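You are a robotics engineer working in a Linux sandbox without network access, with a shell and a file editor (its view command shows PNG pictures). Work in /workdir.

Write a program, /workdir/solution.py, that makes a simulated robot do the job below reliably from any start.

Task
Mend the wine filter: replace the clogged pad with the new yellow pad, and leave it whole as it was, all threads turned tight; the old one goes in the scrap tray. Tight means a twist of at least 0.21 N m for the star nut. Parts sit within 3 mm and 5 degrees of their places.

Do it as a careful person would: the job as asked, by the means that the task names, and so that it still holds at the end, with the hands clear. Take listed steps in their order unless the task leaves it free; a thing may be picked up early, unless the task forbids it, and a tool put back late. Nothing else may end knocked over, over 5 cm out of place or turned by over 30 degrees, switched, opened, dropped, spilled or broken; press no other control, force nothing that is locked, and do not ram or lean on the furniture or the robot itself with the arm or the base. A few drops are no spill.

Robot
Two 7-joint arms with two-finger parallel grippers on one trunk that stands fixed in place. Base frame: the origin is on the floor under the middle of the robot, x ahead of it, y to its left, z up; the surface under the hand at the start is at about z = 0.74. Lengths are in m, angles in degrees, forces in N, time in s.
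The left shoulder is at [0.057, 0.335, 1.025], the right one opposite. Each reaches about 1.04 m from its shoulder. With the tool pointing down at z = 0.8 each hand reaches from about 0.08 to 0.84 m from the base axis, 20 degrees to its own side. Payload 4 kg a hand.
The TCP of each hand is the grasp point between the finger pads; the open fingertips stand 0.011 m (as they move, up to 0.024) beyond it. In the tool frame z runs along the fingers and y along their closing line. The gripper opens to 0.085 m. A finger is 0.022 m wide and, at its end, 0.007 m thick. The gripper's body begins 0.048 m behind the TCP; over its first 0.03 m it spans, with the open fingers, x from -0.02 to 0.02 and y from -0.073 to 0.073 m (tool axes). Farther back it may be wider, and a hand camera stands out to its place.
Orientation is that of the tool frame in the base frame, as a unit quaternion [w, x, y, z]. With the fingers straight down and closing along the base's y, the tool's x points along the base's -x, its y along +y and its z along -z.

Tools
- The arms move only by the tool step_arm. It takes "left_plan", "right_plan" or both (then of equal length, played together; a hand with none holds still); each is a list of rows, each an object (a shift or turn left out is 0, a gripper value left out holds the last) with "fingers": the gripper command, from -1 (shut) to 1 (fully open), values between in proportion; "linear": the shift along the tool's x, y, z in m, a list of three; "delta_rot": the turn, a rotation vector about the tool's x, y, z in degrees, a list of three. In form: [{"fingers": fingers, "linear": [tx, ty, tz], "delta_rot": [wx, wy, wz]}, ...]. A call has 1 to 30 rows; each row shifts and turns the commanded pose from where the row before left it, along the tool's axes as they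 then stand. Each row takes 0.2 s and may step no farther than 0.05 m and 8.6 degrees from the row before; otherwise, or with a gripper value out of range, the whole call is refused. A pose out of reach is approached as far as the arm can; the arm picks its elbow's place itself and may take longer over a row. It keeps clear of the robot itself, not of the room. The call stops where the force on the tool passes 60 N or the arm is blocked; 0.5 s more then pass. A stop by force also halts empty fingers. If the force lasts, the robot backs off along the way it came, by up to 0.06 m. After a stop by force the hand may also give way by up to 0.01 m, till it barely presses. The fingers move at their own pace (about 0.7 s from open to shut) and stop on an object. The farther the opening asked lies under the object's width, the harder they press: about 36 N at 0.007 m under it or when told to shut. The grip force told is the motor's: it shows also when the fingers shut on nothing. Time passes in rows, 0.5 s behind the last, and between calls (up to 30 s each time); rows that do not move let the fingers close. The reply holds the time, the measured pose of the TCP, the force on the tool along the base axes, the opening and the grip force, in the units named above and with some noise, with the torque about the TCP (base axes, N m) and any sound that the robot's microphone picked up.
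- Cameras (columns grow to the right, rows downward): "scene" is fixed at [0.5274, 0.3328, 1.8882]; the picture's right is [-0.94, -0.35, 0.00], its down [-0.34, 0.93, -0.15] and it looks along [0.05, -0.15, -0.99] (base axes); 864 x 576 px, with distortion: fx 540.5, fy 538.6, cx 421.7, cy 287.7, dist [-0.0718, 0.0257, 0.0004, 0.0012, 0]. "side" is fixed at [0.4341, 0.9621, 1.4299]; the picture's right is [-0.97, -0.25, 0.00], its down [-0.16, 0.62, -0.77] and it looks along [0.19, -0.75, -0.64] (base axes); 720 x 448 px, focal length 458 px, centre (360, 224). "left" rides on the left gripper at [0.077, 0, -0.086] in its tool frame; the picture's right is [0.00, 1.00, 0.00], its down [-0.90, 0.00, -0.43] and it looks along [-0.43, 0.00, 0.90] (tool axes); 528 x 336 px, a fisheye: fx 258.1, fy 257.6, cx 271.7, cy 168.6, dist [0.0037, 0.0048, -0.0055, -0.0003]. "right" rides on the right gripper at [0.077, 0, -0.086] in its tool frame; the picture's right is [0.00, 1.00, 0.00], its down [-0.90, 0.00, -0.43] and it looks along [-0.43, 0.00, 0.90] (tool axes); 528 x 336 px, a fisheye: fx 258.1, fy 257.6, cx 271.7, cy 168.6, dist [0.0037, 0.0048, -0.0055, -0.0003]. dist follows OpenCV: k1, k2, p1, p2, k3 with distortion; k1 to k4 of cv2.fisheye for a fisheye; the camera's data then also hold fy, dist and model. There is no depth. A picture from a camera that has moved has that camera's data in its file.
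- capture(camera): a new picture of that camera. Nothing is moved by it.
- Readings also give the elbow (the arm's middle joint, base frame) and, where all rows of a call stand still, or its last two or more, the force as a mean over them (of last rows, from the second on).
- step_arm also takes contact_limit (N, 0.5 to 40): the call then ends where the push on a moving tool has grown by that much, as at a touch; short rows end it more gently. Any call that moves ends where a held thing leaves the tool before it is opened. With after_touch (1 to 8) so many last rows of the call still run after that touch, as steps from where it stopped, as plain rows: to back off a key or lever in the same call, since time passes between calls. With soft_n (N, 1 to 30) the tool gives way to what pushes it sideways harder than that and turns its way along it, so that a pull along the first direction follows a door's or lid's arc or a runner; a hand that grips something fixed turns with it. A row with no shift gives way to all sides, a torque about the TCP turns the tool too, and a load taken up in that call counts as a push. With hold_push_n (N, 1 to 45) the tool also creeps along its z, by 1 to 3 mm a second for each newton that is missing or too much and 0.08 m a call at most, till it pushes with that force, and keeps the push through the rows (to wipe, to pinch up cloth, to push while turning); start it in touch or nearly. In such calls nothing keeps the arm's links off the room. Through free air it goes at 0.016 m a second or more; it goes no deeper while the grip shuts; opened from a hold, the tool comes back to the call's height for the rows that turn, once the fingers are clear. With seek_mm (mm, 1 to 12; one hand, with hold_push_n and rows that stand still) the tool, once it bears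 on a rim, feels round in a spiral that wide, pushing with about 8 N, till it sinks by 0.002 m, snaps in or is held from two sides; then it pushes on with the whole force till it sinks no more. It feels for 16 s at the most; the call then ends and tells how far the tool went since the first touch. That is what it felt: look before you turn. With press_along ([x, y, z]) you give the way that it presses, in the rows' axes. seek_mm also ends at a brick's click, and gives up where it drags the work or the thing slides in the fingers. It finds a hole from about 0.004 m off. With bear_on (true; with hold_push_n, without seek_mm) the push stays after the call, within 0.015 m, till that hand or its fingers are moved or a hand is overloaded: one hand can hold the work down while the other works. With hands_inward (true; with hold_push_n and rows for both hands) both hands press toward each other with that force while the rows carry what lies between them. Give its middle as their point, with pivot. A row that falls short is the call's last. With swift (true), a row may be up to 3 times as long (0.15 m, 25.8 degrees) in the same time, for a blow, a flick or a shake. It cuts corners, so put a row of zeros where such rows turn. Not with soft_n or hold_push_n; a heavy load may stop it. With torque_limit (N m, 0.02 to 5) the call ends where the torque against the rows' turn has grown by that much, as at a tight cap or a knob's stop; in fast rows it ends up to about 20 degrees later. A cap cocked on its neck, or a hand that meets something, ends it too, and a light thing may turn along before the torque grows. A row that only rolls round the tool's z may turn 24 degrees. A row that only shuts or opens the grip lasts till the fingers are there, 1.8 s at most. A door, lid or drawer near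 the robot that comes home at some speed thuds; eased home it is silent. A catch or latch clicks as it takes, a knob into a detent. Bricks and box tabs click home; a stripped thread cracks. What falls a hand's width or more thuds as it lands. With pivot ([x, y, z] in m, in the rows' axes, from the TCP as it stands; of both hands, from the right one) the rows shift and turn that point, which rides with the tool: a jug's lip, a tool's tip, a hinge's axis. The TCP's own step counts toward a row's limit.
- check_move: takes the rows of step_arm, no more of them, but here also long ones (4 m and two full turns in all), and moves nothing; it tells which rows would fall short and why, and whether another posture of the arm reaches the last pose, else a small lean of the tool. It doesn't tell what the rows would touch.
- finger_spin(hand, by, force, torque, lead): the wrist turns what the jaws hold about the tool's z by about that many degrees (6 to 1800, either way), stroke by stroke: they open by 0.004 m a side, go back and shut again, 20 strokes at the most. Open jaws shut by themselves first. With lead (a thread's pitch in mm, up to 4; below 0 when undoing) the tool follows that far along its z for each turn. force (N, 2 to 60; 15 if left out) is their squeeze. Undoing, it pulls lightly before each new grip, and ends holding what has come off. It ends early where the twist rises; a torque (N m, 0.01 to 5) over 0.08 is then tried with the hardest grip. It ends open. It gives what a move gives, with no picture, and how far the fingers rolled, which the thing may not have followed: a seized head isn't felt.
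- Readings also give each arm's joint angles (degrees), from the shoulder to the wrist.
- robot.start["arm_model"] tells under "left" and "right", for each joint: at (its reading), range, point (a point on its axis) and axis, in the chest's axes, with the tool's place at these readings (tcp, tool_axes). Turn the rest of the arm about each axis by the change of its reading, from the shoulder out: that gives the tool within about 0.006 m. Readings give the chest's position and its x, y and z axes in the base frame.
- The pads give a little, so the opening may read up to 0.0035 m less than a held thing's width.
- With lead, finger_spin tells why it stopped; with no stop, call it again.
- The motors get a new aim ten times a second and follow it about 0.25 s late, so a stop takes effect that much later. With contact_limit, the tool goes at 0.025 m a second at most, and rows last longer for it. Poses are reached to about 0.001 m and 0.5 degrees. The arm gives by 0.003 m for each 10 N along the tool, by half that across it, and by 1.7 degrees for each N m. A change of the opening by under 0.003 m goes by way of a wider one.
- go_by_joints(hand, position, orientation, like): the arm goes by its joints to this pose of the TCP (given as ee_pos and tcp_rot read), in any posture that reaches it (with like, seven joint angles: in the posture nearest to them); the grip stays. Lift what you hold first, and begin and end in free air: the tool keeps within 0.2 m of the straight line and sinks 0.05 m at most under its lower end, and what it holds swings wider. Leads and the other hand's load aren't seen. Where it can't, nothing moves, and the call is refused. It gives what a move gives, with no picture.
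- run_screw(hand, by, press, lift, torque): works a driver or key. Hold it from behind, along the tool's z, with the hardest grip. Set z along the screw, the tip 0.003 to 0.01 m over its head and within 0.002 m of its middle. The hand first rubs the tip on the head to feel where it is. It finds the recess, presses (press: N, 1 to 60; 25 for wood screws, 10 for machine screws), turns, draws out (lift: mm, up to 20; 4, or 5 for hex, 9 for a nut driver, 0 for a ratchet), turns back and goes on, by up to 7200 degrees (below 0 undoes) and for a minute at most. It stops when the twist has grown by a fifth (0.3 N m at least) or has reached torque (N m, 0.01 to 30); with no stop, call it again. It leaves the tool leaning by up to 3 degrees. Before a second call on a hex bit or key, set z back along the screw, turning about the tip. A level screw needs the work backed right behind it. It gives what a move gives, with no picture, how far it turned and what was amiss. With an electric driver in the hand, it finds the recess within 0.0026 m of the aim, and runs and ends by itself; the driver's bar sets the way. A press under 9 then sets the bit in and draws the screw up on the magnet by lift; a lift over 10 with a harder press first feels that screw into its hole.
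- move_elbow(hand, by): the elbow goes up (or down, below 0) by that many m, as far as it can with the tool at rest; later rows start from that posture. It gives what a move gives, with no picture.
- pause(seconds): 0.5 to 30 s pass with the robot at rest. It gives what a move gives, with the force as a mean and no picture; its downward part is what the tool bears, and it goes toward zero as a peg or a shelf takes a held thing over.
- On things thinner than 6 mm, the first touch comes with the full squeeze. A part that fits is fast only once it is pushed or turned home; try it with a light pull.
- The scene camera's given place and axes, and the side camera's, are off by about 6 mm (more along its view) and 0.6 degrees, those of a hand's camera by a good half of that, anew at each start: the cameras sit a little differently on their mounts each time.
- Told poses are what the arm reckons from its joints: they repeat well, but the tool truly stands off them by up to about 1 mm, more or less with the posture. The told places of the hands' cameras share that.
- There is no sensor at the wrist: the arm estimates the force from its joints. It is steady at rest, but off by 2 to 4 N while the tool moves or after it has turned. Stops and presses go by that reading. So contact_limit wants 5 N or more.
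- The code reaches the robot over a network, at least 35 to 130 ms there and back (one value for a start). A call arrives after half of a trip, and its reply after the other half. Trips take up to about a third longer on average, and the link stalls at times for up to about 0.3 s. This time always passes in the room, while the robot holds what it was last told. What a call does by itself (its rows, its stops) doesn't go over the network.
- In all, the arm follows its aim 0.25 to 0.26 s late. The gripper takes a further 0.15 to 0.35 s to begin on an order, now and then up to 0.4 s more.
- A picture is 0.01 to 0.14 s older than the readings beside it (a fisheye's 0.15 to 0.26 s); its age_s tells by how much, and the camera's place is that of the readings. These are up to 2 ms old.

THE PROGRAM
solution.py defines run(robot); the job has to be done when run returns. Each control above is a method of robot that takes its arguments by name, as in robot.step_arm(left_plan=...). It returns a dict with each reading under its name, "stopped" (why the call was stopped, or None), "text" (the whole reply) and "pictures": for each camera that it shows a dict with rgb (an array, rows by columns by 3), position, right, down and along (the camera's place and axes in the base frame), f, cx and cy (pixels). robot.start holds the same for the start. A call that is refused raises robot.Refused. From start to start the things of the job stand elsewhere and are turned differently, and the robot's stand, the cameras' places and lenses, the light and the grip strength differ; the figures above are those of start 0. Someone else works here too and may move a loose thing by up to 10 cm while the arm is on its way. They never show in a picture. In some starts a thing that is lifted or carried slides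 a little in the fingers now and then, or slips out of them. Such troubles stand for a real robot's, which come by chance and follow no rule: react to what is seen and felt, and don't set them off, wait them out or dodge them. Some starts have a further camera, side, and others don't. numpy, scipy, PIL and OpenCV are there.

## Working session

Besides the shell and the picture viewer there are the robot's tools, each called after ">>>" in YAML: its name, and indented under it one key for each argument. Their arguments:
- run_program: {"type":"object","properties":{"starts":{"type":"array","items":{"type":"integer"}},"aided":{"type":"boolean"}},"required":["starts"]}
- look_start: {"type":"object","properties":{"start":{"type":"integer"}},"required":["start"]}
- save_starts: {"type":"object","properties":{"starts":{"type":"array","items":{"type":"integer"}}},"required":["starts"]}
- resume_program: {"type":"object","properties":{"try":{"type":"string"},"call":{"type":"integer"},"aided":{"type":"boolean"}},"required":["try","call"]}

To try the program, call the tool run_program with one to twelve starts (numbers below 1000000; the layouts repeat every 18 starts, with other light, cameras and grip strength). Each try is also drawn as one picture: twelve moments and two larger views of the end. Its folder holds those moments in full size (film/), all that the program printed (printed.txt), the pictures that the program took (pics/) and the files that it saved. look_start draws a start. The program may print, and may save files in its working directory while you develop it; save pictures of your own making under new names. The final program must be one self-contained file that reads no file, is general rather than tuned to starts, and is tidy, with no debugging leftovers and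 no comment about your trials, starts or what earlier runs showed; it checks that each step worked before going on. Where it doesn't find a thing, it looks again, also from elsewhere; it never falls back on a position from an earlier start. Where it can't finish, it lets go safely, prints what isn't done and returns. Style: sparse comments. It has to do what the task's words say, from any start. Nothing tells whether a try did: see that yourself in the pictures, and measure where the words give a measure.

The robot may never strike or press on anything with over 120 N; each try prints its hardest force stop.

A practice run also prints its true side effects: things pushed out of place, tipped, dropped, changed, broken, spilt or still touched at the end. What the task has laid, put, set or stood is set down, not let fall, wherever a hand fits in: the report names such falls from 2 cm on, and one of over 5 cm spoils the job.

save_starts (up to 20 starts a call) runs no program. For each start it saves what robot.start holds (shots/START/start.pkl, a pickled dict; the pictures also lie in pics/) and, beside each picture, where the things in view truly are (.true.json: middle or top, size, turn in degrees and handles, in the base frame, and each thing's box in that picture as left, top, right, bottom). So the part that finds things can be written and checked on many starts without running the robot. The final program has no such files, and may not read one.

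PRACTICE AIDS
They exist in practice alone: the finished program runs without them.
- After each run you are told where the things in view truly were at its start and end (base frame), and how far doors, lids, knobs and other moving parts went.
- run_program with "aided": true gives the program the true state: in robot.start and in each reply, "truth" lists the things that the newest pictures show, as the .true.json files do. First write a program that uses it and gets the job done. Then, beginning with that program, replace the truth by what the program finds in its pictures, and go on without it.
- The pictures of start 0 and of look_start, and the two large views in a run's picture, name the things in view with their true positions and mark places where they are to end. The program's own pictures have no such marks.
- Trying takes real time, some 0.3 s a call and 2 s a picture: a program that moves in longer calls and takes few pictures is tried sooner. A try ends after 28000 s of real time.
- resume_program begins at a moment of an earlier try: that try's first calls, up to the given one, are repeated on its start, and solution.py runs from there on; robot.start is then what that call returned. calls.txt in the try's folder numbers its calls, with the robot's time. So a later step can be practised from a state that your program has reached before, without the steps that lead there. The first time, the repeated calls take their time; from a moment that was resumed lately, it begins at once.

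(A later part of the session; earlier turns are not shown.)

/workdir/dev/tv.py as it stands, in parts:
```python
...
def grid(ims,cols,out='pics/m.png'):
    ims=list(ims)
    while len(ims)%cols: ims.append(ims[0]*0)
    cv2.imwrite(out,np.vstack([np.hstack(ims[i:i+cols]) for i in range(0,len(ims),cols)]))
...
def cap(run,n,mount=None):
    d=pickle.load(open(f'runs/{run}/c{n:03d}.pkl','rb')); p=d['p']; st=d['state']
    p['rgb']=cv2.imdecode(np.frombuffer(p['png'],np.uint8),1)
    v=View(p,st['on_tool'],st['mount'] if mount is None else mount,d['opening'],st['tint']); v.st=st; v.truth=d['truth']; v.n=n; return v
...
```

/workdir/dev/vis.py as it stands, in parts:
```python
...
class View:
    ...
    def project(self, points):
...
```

```bash
cd /workdir; sed -n '/STAGE 2/,$p' runs/010_start16/log.txt | grep -v capture | cut -c1-190 | awk 'NR<17 || (NR>36 && NR<50)'; echo; grep -v capture runs/010_start0/log.txt | sed -n '/STAGE 1/,/STAGE 2/p' | cut -c1-210 | tail -n +38 | grep -v 'rest<look'
```

```text
STAGE 2 take off the second nut at call 69
  #70 move<travel<locate t156/266 (602.0 76.6 913.4|90.00 t0.6) j7 76 F[ 0.4 -1.6 -1.2] T-0.10 w42.5/0  
  #71 rest<look<locate<unscrew t157/268 (601.9 77.0 914.2|90.16 t0.4) j7 76 F[ 0.1 -1.3 -1.5] T-0.11 w42.5/0  
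    spot filter base (609.9 193.9 740.0|83.91 t0.0) n37 sh0.58 exp (609.5 185.9 740.0|83.87 t0.0) [([0.596, 0.187, 0.78], -96.0, 0)]
  #73 move<travel<unscrew t159/270 (601.9 123.6 879.4|83.84 t0.3) j7 87 F[-0.2 -0.6 -1.2] T-0.08 w45.5/0  
  #74 roll<unscrew<take_nut_off t160/272 (602.7 124.5 879.2|23.65 t0.3) j7 124 F[-0.4  0.1 -2.8] T-0.24 w45.5/0  
  #75 move<settle<unscrew t161/272 (602.0 123.7 869.4|24.24 t0.3) j7 123 F[ 0.7 -0.1 -3.4] T-0.21 w45.5/0  
  #76 move<settle<unscrew t162/273 (602.3 124.1 868.5|23.79 t0.4) j7 124 F[ 0.6 -0.9 -3.1] T-0.17 w45.5/0  
  #77 move<settle<unscrew t163/274 (602.6 124.6 868.3|23.79 t0.3) j7 124 F[ 0.9  0.9 -3.7] T-0.15 w45.5/0  
  #78 move<settle<unscrew t164/275 (602.7 123.8 869.9|24.24 t0.3) j7 124 F[ 0.6 -0.3 -4.3] T-0.19 w45.5/0  
  #79 move<lower<unscrew t166/276 (602.8 124.5 838.3|23.79 t0.4) j7 124 F[-1.   0.8  1.2] T0.04 w45.5/0  
  #80 move<settle<unscrew t166/278 (601.7 124.2 839.7|23.79 t0.3) j7 123 F[-1.7  1.1  0.4] T-0.03 w45.5/0  
  #81 move<settle<unscrew t167/279 (602.7 124.3 838.5|23.79 t0.3) j7 123 F[-1.2  0.7 -0.3] T-0.11 w45.5/0  
  #82 move<settle<unscrew t168/280 (602.3 124.5 839.7|24.35 t0.3) j7 123 F[-1.5  0.8  0.8] T-0.19 w45.5/0  
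  #83 move<settle<unscrew t169/280 (602.7 124.2 838.3|23.79 t0.3) j7 123 F[-0.7  1.8  0.5] T-0.03 w45.5/0  
  #84 grip<unscrew<take_nut_off t171/284 (605.6 118.0 839.9|23.65 t0.4) j7 123 F[ 6.2 -6.3 -0.2] T0.04 w28.5/35  
  #105 roll<unscrew<take_nut_off t242/460 (600.8 118.0 847.5|-72.91 t0.6) j7 -92 F[-2.1 -9.2  6.6] T0.01 w28.5/34  
  #106 grip<unscrew<take_nut_off t244/464 (600.7 118.1 847.3|-73.17 t0.6) j7 -92 F[-0.2 -0.4  2.5] T0.05 w41.4/0  
  #107 roll<unscrew<take_nut_off t249/471 (602.5 121.6 846.9|-12.40 t0.1) j7 138 F[ 0.2 -1.9 -1.1] T0.08 w42.5/2  
  #108 grip<unscrew<take_nut_off t250/474 (600.4 116.9 848.1|-12.63 t0.8) j7 138 F[-1.3 -6.2  0.4] T-0.02 w31.1/35  
  #109 roll<unscrew<take_nut_off t255/487 (600.8 118.0 848.7|-69.79 t0.7) j7 -95 F[-0.2 -7.   6.1] T0.09 w28.5/34  
  #110 unscrew<take_nut_off t256/491 (600.8 118.0 848.7|-69.79 t0.6) j7 -95 F[ 1.1 -7.7  0.1] T0.00 w28.5/34  
  #111 slide<unscrew<take_nut_off t257/493 (600.8 118.0 848.6|-69.80 t0.6) j7 -95 F[ 0.5 -5.7  4.1] T0.05 w28.5/34  
  #112 grip<unscrew<take_nut_off t259/496 (600.7 118.0 848.5|-70.05 t0.6) j7 -95 F[1.  1.  2.1] T0.04 w41.4/0  
  #113 roll<unscrew<take_nut_off t264/502 (602.7 121.4 848.0|-9.64 t0.4) j7 136 F[-0.5 -0.4 -0.2] T0.02 w42.5/2  
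  #114 grip<unscrew<take_nut_off t265/505 (601.3 116.6 849.3|-9.76 t0.5) j7 136 F[-2.3 -5.7  0.5] T0.02 w32.6/35  
  #115 roll<unscrew<take_nut_off t270/517 (602.2 113.8 849.7|-68.97 t1.2) j7 -99 F[  0.9 -13.8   3.4] T0.24 w28.5/34  
  #116 unscrew<take_nut_off t272/522 (602.0 113.9 849.7|-68.90 t1.1) j7 -99 F[  3.6 -14.3  -2.4] T0.10 w28.5/34  
  #117 slide<unscrew<take_nut_off t272/524 (601.9 113.9 849.7|-68.90 t1.1) j7 -99 F[  1.  -11.1   3.5] T0.01 w28.5/34  

  #54 grip<unscrew<take_nut_off t124/212 (718.2 262.8 847.1|18.30 t0.3) j7 134 F[ 0.8 -2.7  2.2] T-0.02 w28.3/35  
  #55 roll<unscrew<take_nut_off t130/225 (718.3 263.3 847.9|-41.94 t0.2) j7 -122 F[-1.2 -2.3  0.3] T-0.01 w28.3/34  
  #56 unscrew<take_nut_off t131/229 (718.3 263.3 847.9|-42.20 t0.2) j7 -121 F[ 0.8 -2.2 -8.4] T-0.03 w28.3/35  
  #57 slide<unscrew<take_nut_off t131/231 (718.3 263.3 847.9|-42.20 t0.2) j7 -121 F[-1.7 -2.3 -2.2] T-0.02 w28.3/34  
  #58 grip<unscrew<take_nut_off t133/233 (718.4 263.2 848.1|-42.20 t0.2) j7 -121 F[-0.4 -1.3 -0.3] T0.01 w41.6/0  
  #59 roll<unscrew<take_nut_off t138/238 (719.1 264.1 848.2|17.61 t0.5) j7 136 F[-0.8 -1.3  0.9] T0.02 w41.6/0  
  #60 grip<unscrew<take_nut_off t140/243 (718.2 262.9 848.5|17.61 t0.6) j7 136 F[ 1.3 -2.2  2. ] T0.05 w28.3/36  
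  #61 roll<unscrew<take_nut_off t145/256 (718.4 263.6 850.0|-41.58 t0.7) j7 -124 F[ 0.  -0.6 -0.1] T-0.04 w28.3/35  
  #62 unscrew<take_nut_off t146/259 (718.4 263.7 853.2|-41.58 t0.6) j7 -124 F[-0.2 -0.7  0.1] T-0.05 w28.3/35  
  #63 slide<unscrew<take_nut_off t148/263 (718.3 264.8 903.5|-41.58 t0.6) j7 -126 F[ 0.2 -0.4  0.4] T-0.04 w28.3/35  
  #64 move<travel<set_down t153/272 (419.1 41.1 911.5|152.59 t0.5) j7 -2 F[ 0.9 -0.9  0.6] T-0.23 w20.3/0 stopped in row 23 (left hand): the held thing left the tool; the commanded pose is now the measured one 
  #65 rest<travel<set_down<put_aside t154/273 (419.6 42.1 911.3|152.82 t0.5) j7 -2 F[ 0.5 -1.2  0.7] T-0.24 w20.3/0  
  #66 move<travel<locate t157/276 (419.2 42.3 831.3|92.92 t0.2) j7 51 F[ 0.7 -2.4  1.1] T-0.17 w20.3/0  
    spot first star nut False exp (419.4 42.3 740.0|152.82 t0.0) [([0.592, 0.019, 0.754], -175.0, 90), ([0.706, 0.124, 0.821], -96.0, 0)]
  #69 move<travel<survey t161/282 (429.4 -99.4 999.7|170.02 t0.3) j7 -30 F[1.  1.4 0.4] T-0.31 w20.3/0  
    spot first star nut (588.9 20.4 740.0|49.27 t0.0) n33 sh0.69 exp False [([0.592, 0.019, 0.754], -175.0, 90), ([0.706, 0.124, 0.821], -96.0, 0)]
  #72 move<travel<locate t165/288 (589.0 21.6 831.0|109.54 t0.6) j7 44 F[ 1.9 -1.4  0.8] T-0.15 w20.3/0  
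    spot first star nut False exp (588.9 20.4 740.0|49.27 t0.0) [([0.592, 0.019, 0.754], -175.0, 90), ([0.706, 0.124, 0.821], -96.0, 0)]
  #75 move<travel<survey t170/293 (580.2 150.3 999.5|179.89 t0.2) j7 -8 F[ 0.4 -2.7  0.3] T-0.32 w20.3/0  
    spot first star nut (594.0 22.1 740.0|19.81 t0.0) n31 sh0.65 exp False [([0.592, 0.019, 0.754], -175.0, 90), ([0.706, 0.124, 0.821], -96.0, 0)]
  #78 move<travel<locate t173/298 (593.6 21.1 831.6|140.01 t0.3) j7 17 F[ 0.4 -1.4  1.3] T-0.37 w20.3/0  
    spot first star nut False exp (594.0 22.1 740.0|19.81 t0.0) [([0.592, 0.019, 0.754], -175.0, 90), ([0.706, 0.124, 0.821], -96.0, 0)]
  #81 move<travel<survey t177/303 (579.7 150.0 999.6|180.00 t0.2) j7 -9 F[ 0.8 -2.1  0.2] T-0.28 w20.3/0  
    spot first star nut (593.2 22.5 740.0|7.33 t0.0) n31 sh0.65 exp False [([0.592, 0.019, 0.754], -175.0, 90), ([0.706, 0.124, 0.821], -96.0, 0)]
  #84 move<travel<locate t181/309 (593.9 22.1 830.8|127.54 t0.1) j7 28 F[-0.2 -1.4  0.9] T-0.25 w20.3/0  
    spot first star nut False exp (593.2 22.5 740.0|7.33 t0.0) [([0.592, 0.019, 0.754], -175.0, 90), ([0.706, 0.124, 0.821], -96.0, 0)]
  #87 move<travel<survey t185/313 (580.1 150.4 1000.3|-179.88 t0.4) j7 -9 F[ 1.5 -2.2 -0.3] T-0.25 w20.3/0  
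    spot first star nut (592.7 22.6 740.0|61.33 t0.0) n31 sh0.65 exp False [([0.592, 0.019, 0.754], -175.0, 90), ([0.706, 0.124, 0.821], -96.0, 0)]
  #90 move<travel<locate t189/319 (591.5 23.4 831.1|121.18 t0.3) j7 34 F[ 0.6 -2.5  0.4] T-0.26 w20.3/0  
    spot first star nut (593.2 19.4 740.0|22.20 t0.0) n29 sh0.60 exp (592.7 22.6 740.0|61.33 t0.0) [([0.592, 0.019, 0.754], -175.0, 90), ([0.706, 0.124, 0.821], -96.0, 0)]
  #93 move<settle<pick t192/323 (592.7 19.2 801.4|82.13 t0.2) j7 67 F[ 0.8 -2.2  0.6] T-0.11 w44.5/0  
  #94 move<settle<pick t192/324 (593.7 19.6 800.1|82.13 t0.1) j7 67 F[-0.2 -2.6  0.8] T-0.11 w44.5/0  
  #95 move<settle<pick t193/325 (593.0 19.2 801.7|82.30 t0.5) j7 67 F[ 1.2 -2.2  0.7] T-0.19 w44.5/0  
  #96 move<settle<pick t194/326 (592.9 18.7 800.8|82.13 t0.1) j7 67 F[ 0.2 -1.   0.9] T-0.17 w44.5/0  
  #97 move<lower<pick t196/328 (593.3 19.9 770.5|82.13 t0.2) j7 68 F[-0.2  0.5  1.1] T-0.08 w44.5/0  
  #98 grip<pick<put_aside t197/330 (593.5 19.6 772.1|82.30 t0.0) j7 68 F[-1.   0.3  3.4] T-0.17 w34.8/36  
  #99 grip<pick<put_aside t198/331 (593.3 20.1 770.6|82.30 t0.0) j7 68 F[-0.9  0.5  0.4] T-0.08 w44.5/0  
  #100 slide<pick<put_aside t199/333 (593.7 19.8 810.9|82.30 t0.0) j7 68 F[-0.7  0.2 -2. ] T0.03 w44.5/0  
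  #101 move<travel<locate t200/334 (592.7 19.4 831.2|82.30 t0.0) j7 68 F[-0.1 -0.7  0. ] T0.11 w44.5/0  
    spot first star nut False exp (593.2 19.4 740.0|82.20 t0.0) [([0.595, 0.019, 0.754], -176.0, 90), ([0.706, 0.124, 0.821], -96.0, 0)]
  #104 move<travel<survey t205/340 (580.0 149.9 999.6|-179.89 t0.3) j7 -10 F[-1.  -2.3 -1.6] T-0.09 w44.5/0  
    spot first star nut (595.5 21.6 740.0|8.34 t0.0) n35 sh0.73 exp False [([0.595, 0.019, 0.754], -176.0, 90), ([0.706, 0.124, 0.821], -96.0, 0)]
  #107 move<travel<locate t208/344 (595.4 22.4 830.7|128.56 t0.2) j7 27 F[-1.1 -0.9 -0.7] T0.01 w44.5/0  
    spot first star nut (596.3 18.9 740.0|23.98 t0.0) n30 sh0.62 exp (595.5 21.6 740.0|8.34 t0.0) [([0.595, 0.019, 0.754], -176.0, 90), ([0.706, 0.124, 0.821], -96.0, 0)]
  #110 move<settle<pick t211/349 (596.5 19.0 800.7|83.68 t0.2) j7 65 F[-0.2 -0.4  0.2] T0.08 w44.5/0  
  #111 move<settle<pick t212/350 (596.7 18.4 801.6|84.41 t0.4) j7 64 F[-0.1 -0.1  0.5] T0.01 w44.5/0  
  #112 move<settle<pick t213/351 (596.3 19.6 801.2|83.84 t0.5) j7 65 F[-0.1  0.3 -0.6] T-0.05 w44.5/0  
  #113 move<settle<pick t214/352 (596.1 18.4 801.2|83.92 t0.2) j7 65 F[-0.6  0.6 -1.1] T0.00 w44.5/0  
  #114 move<lower<pick t216/354 (596.2 19.7 770.7|83.92 t0.2) j7 66 F[2.1 0.5 2.2] T0.05 w44.5/0  
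  #115 grip<pick<put_aside t217/355 (596.1 19.9 770.5|83.84 t0.2) j7 66 F[1.9 0.2 1.6] T0.04 w34.4/36  
  #116 slide<pick<put_aside t218/357 (595.9 19.8 800.8|83.92 t0.2) j7 66 F[ 0.9 -1.5 -0.1] T-0.08 w34.4/36  
    refit first star nut [-1.08 -0.42  0.67  0.23  0.01 -0.19] n17 sh0.46  (596.9 18.6 770.1|83.61 t0.1) [([0.597, 0.017, 0.784], -179.0, 90), ([0.706, 0.124, 0.821], -96.0, 0)]
  #119 move<travel<set_down t222/362 (359.9 -0.1 800.7|120.51 t0.1) j7 16 F[ 1.1 -1.8  1.6] T-0.06 w34.4/35  
    refit first star nut [-1.08 -0.42  0.67  0.23  0.01 -0.19] n18 sh0.49 KEPT (361.7 -0.1 770.6|120.27 t0.0) [([0.362, -0.002, 0.785], -142.0, 90), ([0.706, 0.124, 0.821], -96.0, 0)]
  #122 move<set_down<put_aside t224/367 (358.4 0.4 782.0|120.00 t0.1) j7 16 F[ 1.5 -1.7  0.3] T-0.04 w34.4/36  
  #123 move<lower<set_down t226/369 (359.3 0.7 770.3|120.10 t0.4) j7 16 F[-1.8 -1.1  0. ] T0.04 w34.4/36 stopped in row 3 (left hand): the force on the tool changed by as much as was asked; the commanded pose n
  #124 grip<release<set_down t227/370 (358.5 0.4 770.5|120.10 t0.4) j7 16 F[-1.5 -0.3 -0.6] T0.00 w42.8/0  
  #125 slide<release<set_down t228/371 (358.5 0.6 815.4|120.10 t0.3) j7 16 F[-1.6  1.7 -1.1] T-0.03 w42.8/0  
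STAGE 2 take off the second nut at call 125
```

```bash
cd /workdir && grep -h "stopped" runs/00[67]_*/printed.txt | sed 's/.*stopped in row [0-9]*//' | sort | uniq -c | cut -c1-300; for s in 2 5; do echo == $s; grep -v 'capture\|rest<look\|<unscrew\|settle' runs/010_start$s/log.txt | sed -n '/STAGE 2/,$p' | cut -c1-200 | grep 'STAGE\|spot\|refit\|stopped\|reach\|grip<pick' | head -48; done
```

```text
      8  (left hand): the force on the tool changed by as much as was asked; the commanded pose now lies on the row's line, as far along as the tool got"]
      1  (left hand): the held thing left the tool; the commanded pose is now the measured one']
== 2
STAGE 2 take off the second nut at call 72
    spot filter base (532.5 179.4 740.0|125.74 t0.0) n58 sh0.59 exp (536.4 174.7 740.0|125.77 t0.0) [([0.526, 0.166, 0.78], -55.0, 0)]
    refit second star nut [0. 0. 0. 0. 0. 0.] n11 sh0.42 KEPT (359.8 -99.6 770.5|120.19 t0.2) [([0.357, -0.002, 0.753], -2.0, 0), ([0.358, -0.098, 0.776], -120.0, 1)]
  #142 move<lower<set_down t320/611 (360.5 -100.6 778.5|119.74 t0.4) j7 28 F[-0.1  0.7 -0.3] T-0.04 w28.5/31 stopped in row 3 (left hand): the force on the tool changed by as much as was asked; the co
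  #143 move<lower<set_down t322/614 (360.3 -100.3 778.4|120.00 t0.2) j7 28 F[0.3 0.2 0.6] T0.01 w28.5/31 stopped in row 3 (left hand): the force on the tool changed by as much as was asked; the comman
STAGE 3 take off the head at call 145
    spot filter base (537.0 176.2 740.0|125.15 t0.0) n77 sh0.60 exp (532.5 179.4 740.0|125.74 t0.0) [([0.525, 0.167, 0.78], -55.0, 0)]
    spot filter head (535.3 175.3 796.0|124.96 t0.0) n102 sh1.00 exp (537.0 176.2 796.0|125.15 t0.0) [([0.536, 0.174, 0.832], -55.0, 0)]
  #156 grip<pick<put_aside t337/633 (535.3 175.3 842.2|35.17 t0.1) j7 136 F[-1.6  0.2  0.2] T0.31 w30.1/35  
    refit filter head [-0.99 -0.05  0.9  -0.23 -0.29 -0.19] n72 sh0.89  (534.4 176.6 833.0|-54.98 t0.5) [([0.535, 0.175, 0.869], -55.0, 0)]
    refit filter head [-0.66 -0.08  0.98 -0.56  0.12 -0.05] n73 sh0.90  (340.8 350.2 769.8|-0.11 t0.6) [([0.342, 0.35, 0.805], -1.0, 0)]
  #164 move<lower<set_down t347/650 (341.2 349.7 786.4|90.41 t0.5) j7 122 F[-0.3 -0.2 -4.3] T-0.06 w30.1/34 stopped in row 4 (left hand): the force on the tool changed by as much as was asked; the com
STAGE 4 take off the white pad at call 166
    spot pad board (632.6 487.2 740.0|91.53 t0.0) n83 sh0.99 exp (631.0 489.3 740.0|91.50 t0.0) [([0.633, 0.488, 0.751], -89.0, 0)]
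    spot filter base (535.3 174.3 740.0|125.03 t0.0) n86 sh0.88 exp (537.0 176.2 740.0|125.15 t0.0) [([0.525, 0.167, 0.78], -55.0, 0)]
    spot white pad (535.3 175.2 792.0|125.00 t0.0) n87 sh1.00 exp (535.3 174.3 792.0|125.03 t0.0) [([0.535, 0.175, 0.794], -55.0, 0)]
  #181 grip<pick<put_aside t367/672 (475.0 262.2 813.1|124.82 t0.0) j7 75 F[-1.5  0.8  0.3] T0.04 w28.2/35  
    refit white pad [-0.04 -0.07  0.36  0.4  -0.53  0.33] n59 sh0.97  (535.3 175.5 832.1|125.16 t0.7) [([0.535, 0.175, 0.834], -55.0, 0)]
    refit white pad [-0.15 -0.18  0.55  0.51 -0.56  0.43] n61 sh1.00  (692.8 489.9 791.7|92.05 t0.2) [([0.693, 0.49, 0.793], -88.0, 1)]
STAGE 5 take off the red plate at call 191
    spot filter base (535.1 175.3 740.0|125.04 t0.0) n100 sh0.89 exp (535.3 174.3 740.0|125.03 t0.0) [([0.525, 0.167, 0.78], -55.0, 0)]
    spot red plate (535.3 175.2 780.0|125.02 t0.0) n99 sh1.00 exp (535.1 175.3 780.0|125.04 t0.0) [([0.536, 0.175, 0.786], -55.0, 0)]
  #203 grip<pick<put_aside t393/708 (490.3 238.9 803.4|125.23 t0.3) j7 71 F[-1.3  0.2 -0.9] T0.02 w41.9/35  
    refit red plate [-0.66  0.45  1.58  0.24 -0.2   0.06] n59 sh1.00  (535.9 174.8 832.1|125.33 t0.5) [([0.536, 0.174, 0.837], -55.0, 0)]
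    refit red plate [-0.66  0.49  1.5   0.08 -0.27  0.04] n59 sh1.00  (350.6 530.0 769.3|89.76 t0.3) [([0.351, 0.53, 0.775], -91.0, 1)]
  #211 move<lower<set_down t404/728 (350.2 609.5 763.6|90.16 t0.3) j7 154 F[ 0.4 -0.5  1. ] T0.05 w41.9/34 stopped in row 3 (left hand): the force on the tool changed by as much as was asked; the comm
STAGE 6 put the clogged pad in the scrap tray at call 213
    spot scrap tray (571.7 -154.6 740.0|111.19 t0.0) n66 sh1.00 exp (574.9 -157.4 740.0|111.27 t0.0) [([0.572, -0.155, 0.751], -69.0, 0)]
    spot filter base (535.2 175.0 740.0|125.06 t0.0) n94 sh0.92 exp (535.1 175.3 740.0|125.04 t0.0) [([0.525, 0.167, 0.78], -55.0, 0)]
    spot clogged pad (535.3 174.6 776.0|125.26 t0.0) n91 sh1.00 exp (535.2 175.0 776.0|125.06 t0.0) [([0.536, 0.174, 0.778], -55.0, 0)]
  #227 grip<pick<put_aside t427/754 (479.4 253.9 796.5|125.23 t0.3) j7 62 F[ 0.6 -0.9  0.8] T0.09 w28.2/35  
    refit clogged pad [-0.05  0.25  1.5   0.35 -0.37  0.11] n61 sh1.00  (536.0 174.8 832.3|125.46 t0.6) [([0.536, 0.174, 0.834], -55.0, 0)]
    refit clogged pad [ 0.    0.15  1.47  0.47 -0.32  0.21] n61 sh1.00  (577.7 -169.0 922.8|111.46 t0.5) [([0.577, -0.17, 0.925], -69.0, 0)]
    spot scrap tray False exp (571.7 -154.6 740.0|111.19 t0.0) [([0.572, -0.155, 0.751], -69.0, 0)]
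    refit clogged pad [-0.05  0.08  1.44  0.66 -0.35  0.26] n60 sh0.98  (628.4 -130.6 980.3|170.00 t0.8) [([0.628, -0.132, 0.982], -10.0, 0)]
    spot scrap tray False exp False [([0.572, -0.155, 0.751], -69.0, 0)]
    refit clogged pad [-0.06  0.12  1.41  0.53 -0.38  0.24] n61 sh1.00  (525.7 -116.0 979.6|170.48 t0.7) [([0.525, -0.117, 0.982], -10.0, 0)]
    spot scrap tray (114.1 -313.2 740.0|90.70 t0.0) n29 sh0.85 exp False [([0.572, -0.155, 0.751], -69.0, 0)]
  #240 move<travel<locate t444/783 (143.7 -222.4 945.4|98.35 t0.4) j7 5 F[ 6.   5.  -0.4] T0.54 w28.2/35  ['left hand out of reach, approached as far as the arm can: row 10 (row 10: the arm would meet
  #241 move<travel<locate t445/784 (143.7 -222.4 945.4|98.35 t0.4) j7 5 F[ 6.   5.  -0.1] T0.55 w28.2/35  ['left hand out of reach, approached as far as the arm can: row 1 (row 1: the arm would meet t
    refit clogged pad [ 0.08 -0.35  2.44  0.63  0.34  0.51] n60 sh0.98  (158.5 -318.1 926.6|98.84 t0.4) [([0.158, -0.319, 0.928], -82.0, 1)]
    spot scrap tray False exp (114.1 -313.2 740.0|90.70 t0.0) 
    refit clogged pad [ 0.08 -0.5   2.31  0.93  0.35  0.66] n61 sh1.00  (523.0 -124.6 978.0|169.62 t1.3) [([0.523, -0.126, 0.98], -11.0, 1)]
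    spot scrap tray (126.3 -313.4 740.0|90.47 t0.0) n34 sh0.92 exp False [([0.572, -0.155, 0.751], -69.0, 0)]
  #247 move<travel<locate t453/798 (148.3 -225.4 942.7|95.91 t0.2) j7 8 F[5.7 3.9 2.1] T0.42 w28.2/35  ['left hand out of reach, approached as far as the arm can: row 10 (row 10: the arm would meet th
  #248 move<travel<locate t454/799 (147.9 -225.3 942.8|96.16 t0.3) j7 8 F[6.4 3.4 1.4] T0.53 w28.2/34  ['left hand out of reach, approached as far as the arm can: row 1 (row 1: the arm would meet the 
    refit clogged pad [ 0.04 -0.46  2.54  0.72  0.41  0.61] n61 sh1.00  (158.9 -321.4 924.5|96.71 t0.8) [([0.159, -0.322, 0.926], -84.0, 1)]
    spot scrap tray False exp (126.3 -313.4 740.0|90.47 t0.0) 
== 5
STAGE 2 take off the second nut at call 69
    spot filter base (657.7 174.2 740.0|68.33 t0.0) n42 sh0.49 exp (656.2 171.6 740.0|68.37 t0.0) [([0.644, 0.177, 0.78], -112.0, 0)]
  #118 move<travel<set_down t277/516 (391.3 -77.2 912.6|140.27 t0.3) j7 4 F[-1.8 -1.  -2.4] T-0.03 w19.6/0 stopped in row 21 (left hand): the held thing left the tool; the commanded pose is now the me
    spot second star nut False exp (392.4 -76.2 740.0|140.48 t0.0) [([0.362, -0.003, 0.753], -60.0, 0), ([0.446, -0.035, 0.753], -6.0, 0)]
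    spot second star nut (446.5 -35.0 740.0|54.40 t0.0) n48 sh1.00 exp False [([0.362, -0.003, 0.753], -60.0, 0), ([0.446, -0.035, 0.753], -6.0, 0)]
    spot second star nut (446.4 -35.0 740.0|53.68 t0.0) n37 sh0.86 exp (446.5 -35.0 740.0|54.40 t0.0) [([0.362, -0.003, 0.753], -60.0, 0), ([0.446, -0.035, 0.753], -6.0, 0)]
  #131 grip<pick<put_aside t295/533 (446.2 -34.7 771.5|113.57 t0.3) j7 38 F[0.8 1.7 1.2] T-0.01 w28.5/36  
    refit second star nut [ 0.92  0.01 -0.54  0.07  0.4  -0.07] n24 sh0.96  (446.6 -34.5 768.8|113.57 t0.2) [([0.362, -0.003, 0.753], -60.0, 0), ([0.447, -0.035, 0.782], -6.0, 1)]
    refit second star nut [ 1.05  0.02 -0.66  0.08  0.43 -0.08] n23 sh0.92  (360.8 -100.9 770.5|119.80 t0.2) [([0.362, -0.003, 0.753], -60.0, 0), ([0.361, -0.102, 0.784], 0.0, 1)]
STAGE 3 take off the head at call 141
    spot filter base (654.4 172.5 740.0|68.43 t0.0) n75 sh0.59 exp (657.7 174.2 740.0|68.33 t0.0) [([0.644, 0.177, 0.78], -112.0, 0)]
    spot filter head (656.8 172.1 796.0|68.25 t0.0) n100 sh0.99 exp (654.4 172.5 796.0|68.43 t0.0) [([0.656, 0.172, 0.832], -112.0, 0)]
  #153 grip<pick<put_aside t321/566 (656.9 171.8 842.5|157.99 t0.2) j7 23 F[ 2.3 -0.4  0.4] T0.00 w30.0/36  
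    refit filter head [ 0.11  1.6   0.1  -0.11 -0.11  0.29] n72 sh0.89  (656.3 172.1 831.3|68.32 t0.1) [([0.656, 0.172, 0.868], -112.0, 0)]
    refit filter head [ 0.34  1.52  0.11 -0.37  0.15  0.48] n75 sh0.93  (361.0 178.4 770.7|0.22 t0.4) [([0.361, 0.178, 0.806], -180.0, 0)]
  #161 move<lower<set_down t330/581 (360.1 177.6 786.8|89.35 t0.3) j7 76 F[-0.4 -0.6 -2.5] T0.02 w30.0/36 stopped in row 3 (left hand): the force on the tool changed by as much as was asked; the comma
STAGE 4 take off the white pad at call 163
    spot pad board (684.3 463.2 740.0|93.06 t0.0) n79 sh0.96 exp (684.7 463.2 740.0|93.03 t0.0) [([0.684, 0.464, 0.751], -87.0, 0)]
    spot filter base (657.0 171.8 740.0|68.27 t0.0) n84 sh0.88 exp (654.4 172.5 740.0|68.43 t0.0) [([0.644, 0.177, 0.78], -112.0, 0)]
    spot white pad (656.8 171.8 792.0|68.24 t0.0) n86 sh1.00 exp (657.0 171.8 792.0|68.27 t0.0) [([0.656, 0.172, 0.794], -112.0, 0)]
  #178 grip<pick<put_aside t353/603 (617.8 73.2 812.7|-111.60 t0.4) j7 -67 F[-0.3  0.  -0.9] T0.25 w28.1/36  
  #182 grip<pick<put_aside t357/610 (617.4 73.5 852.8|-111.60 t0.4) j7 -68 F[-1.8  0.5 -1.6] T0.25 w43.7/0  
    spot white pad (656.0 171.1 792.7|67.86 t0.3) n83 sh1.00 exp (657.3 172.6 740.0|-111.69 t0.0) [([0.656, 0.171, 0.794], -112.0, 0)]
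  #192 grip<pick<put_aside t368/623 (616.3 73.0 813.7|-111.92 t0.1) j7 -67 F[-1.   0.4  0.8] T-0.06 w28.1/36  
    refit white pad [ 0.67  0.4  -0.4  -0.25 -0.34 -0.23] n47 sh0.80  (656.4 171.0 822.5|-112.05 t0.3) [([0.656, 0.171, 0.824], -112.0, 0)]
    refit white pad [ 0.61  0.43 -0.02 -0.11 -0.19 -0.21] n42 sh0.71  (745.5 466.5 791.5|-86.99 t0.4) [([0.745, 0.467, 0.793], -87.0, 0)]
STAGE 5 take off the red plate at call 202
    spot filter base (656.5 171.9 740.0|68.28 t0.0) n96 sh0.89 exp (657.0 171.8 740.0|68.27 t0.0) [([0.644, 0.177, 0.78], -112.0, 0)]
    spot red plate (656.6 171.9 780.0|68.32 t0.0) n96 sh0.99 exp (656.5 171.9 780.0|68.28 t0.0) [([0.656, 0.172, 0.786], -112.0, 0)]
  #214 grip<pick<put_aside t397/658 (684.9 244.9 804.1|68.40 t0.1) j7 113 F[ 1.2  0.5 -0.7] T0.10 w42.2/36  
    refit red plate [ 0.15  0.43  0.4  -0.31 -0.25 -0.25] n59 sh1.00  (656.6 171.8 832.1|68.25 t0.5) [([0.657, 0.172, 0.838], -112.0, 0)]
    refit red plate [-0.04  0.41  0.41 -0.34 -0.31 -0.26] n59 sh1.00  (350.1 438.6 769.5|90.11 t0.2) [([0.35, 0.439, 0.775], -90.0, 0)]
  #222 move<lower<set_down t408/675 (350.6 518.0 764.2|90.16 t0.4) j7 148 F[-0.7 -0.1  0.5] T-0.05 w42.2/35 stopped in row 4 (left hand): the force on the tool changed by as much as was asked; the com
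STAGE 6 put the clogged pad in the scrap tray at call 224
    spot scrap tray (624.8 -166.6 740.0|71.97 t0.0) n60 sh1.00 exp (625.2 -170.8 740.0|71.94 t0.0) [([0.625, -0.166, 0.751], -108.0, 0)]
    spot filter base (656.5 171.7 740.0|68.24 t0.0) n92 sh0.92 exp (656.5 171.9 740.0|68.28 t0.0) [([0.644, 0.177, 0.78], -112.0, 0)]
    spot clogged pad (656.3 171.5 776.0|68.27 t0.0) n91 sh1.00 exp (656.5 171.7 776.0|68.24 t0.0) [([0.656, 0.172, 0.778], -112.0, 0)]
  #236 grip<pick<put_aside t426/697 (691.3 260.8 797.8|68.08 t0.3) j7 112 F[ 1.5 -0.3  1.7] T0.01 w28.1/36  
    refit clogged pad [ 1.68 -0.12  0.67  0.24 -0.35  0.13] n58 sh1.00  (656.8 172.0 833.0|68.33 t0.5) [([0.657, 0.172, 0.835], -112.0, 0)]
    refit clogged pad [ 1.88  0.36 -4.52 -0.01 -3.54 -0.27] n58 sh0.98  (578.9 -151.3 915.6|71.94 t3.5) [([0.579, -0.151, 0.917], -108.0, 3)]
    spot scrap tray False exp (624.8 -166.6 740.0|71.97 t0.0) [([0.625, -0.166, 0.751], -108.0, 0)]
    refit clogged pad [ 2.07  0.06 -4.41  0.77 -3.39  0.1 ] n58 sh0.98  (627.5 -131.0 974.3|169.88 t3.4) [([0.627, -0.131, 0.976], -10.0, 3)]
    spot scrap tray False exp False [([0.625, -0.166, 0.751], -108.0, 0)]
    refit clogged pad [ 2.09  0.09 -4.68  0.46 -3.72  0.04] n59 sh1.00  (524.5 -116.1 974.3|170.40 t3.7) [([0.524, -0.116, 0.976], -10.0, 3)]
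    spot scrap tray (137.7 -309.7 740.0|89.93 t0.0) n32 sh0.89 exp False [([0.625, -0.166, 0.751], -108.0, 0)]
    refit clogged pad [ 1.79 -1.43 -1.78  1.21 -1.77  0.95] n58 sh1.00  (159.6 -320.0 916.6|94.05 t2.1) [([0.159, -0.32, 0.919], -86.0, 2)]
    spot scrap tray False exp (137.7 -309.7 740.0|89.93 t0.0) 
    refit clogged pad [ 1.84 -1.05 -2.01  1.47 -2.08  0.77] n58 sh1.00  (517.3 -134.9 969.5|168.36 t3.7) [([0.517, -0.135, 0.971], -12.0, 3)]
```

```bash
cd /workdir && cat > dev/t9.py <<'E'
from tv import *
ims=[]
for n in (68,71,74,77,80,86,92,103,109,118,121):
    v=cap('010_start0',n); t=[t for t in v.truth if t['name']=='star nut' and t['tilt']>45][0]
    c=v.project(np.array(t['centre'])); x,y=int(c[0]),int(c[1]); d=np.linalg.norm(np.array(t['centre'])-v.pose[:3,3]); r=int(258*0.035/d)
    print(n,t)
    im=cv2.copyMakeBorder(v.rgb[:,:,::-1],200,200,200,200,0)[y-r+200:y+r+200,x-r+200:x+r+200]; im=(255*(im/255)**0.6).astype(np.uint8); im=cv2.resize(im,(320,320),interpolation=cv2.INTER_CUBIC); cv2.putText(im,str(n),(5,20),0,0.7,(255,0,0),2); ims.append(im)
im=cv2.imread('start0/pics/000_side.png')[0:130,430:560]; ims.append(cv2.resize(im,(320,320),interpolation=cv2.INTER_CUBIC))
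grid(ims,6)
E
python3 dev/t9.py | cut -c1-250 | head -3; ls runs/010_start0/film | head -30
```

```text
68 {'name': 'star nut', 'centre': [0.592, 0.019, 0.754], 'size': [0.033, 0.029, 0.026], 'yaw': -175.0, 'tilt': 90, 'foot_top_z': [0.74, 0.769]}
71 {'name': 'star nut', 'centre': [0.592, 0.019, 0.754], 'size': [0.033, 0.029, 0.026], 'yaw': -175.0, 'tilt': 90, 'foot_top_z': [0.74, 0.769]}
74 {'name': 'star nut', 'centre': [0.592, 0.019, 0.754], 'size': [0.033, 0.029, 0.026], 'yaw': -175.0, 'tilt': 90, 'foot_top_z': [0.74, 0.769]}
00_0s.png
01_31s.png
02_48s.png
03_75s.png
04_102s.png
05_130s.png
06_154s.png
07_196s.png
08_250s.png
09_315s.png
10_375s.png
11_455s.png
```

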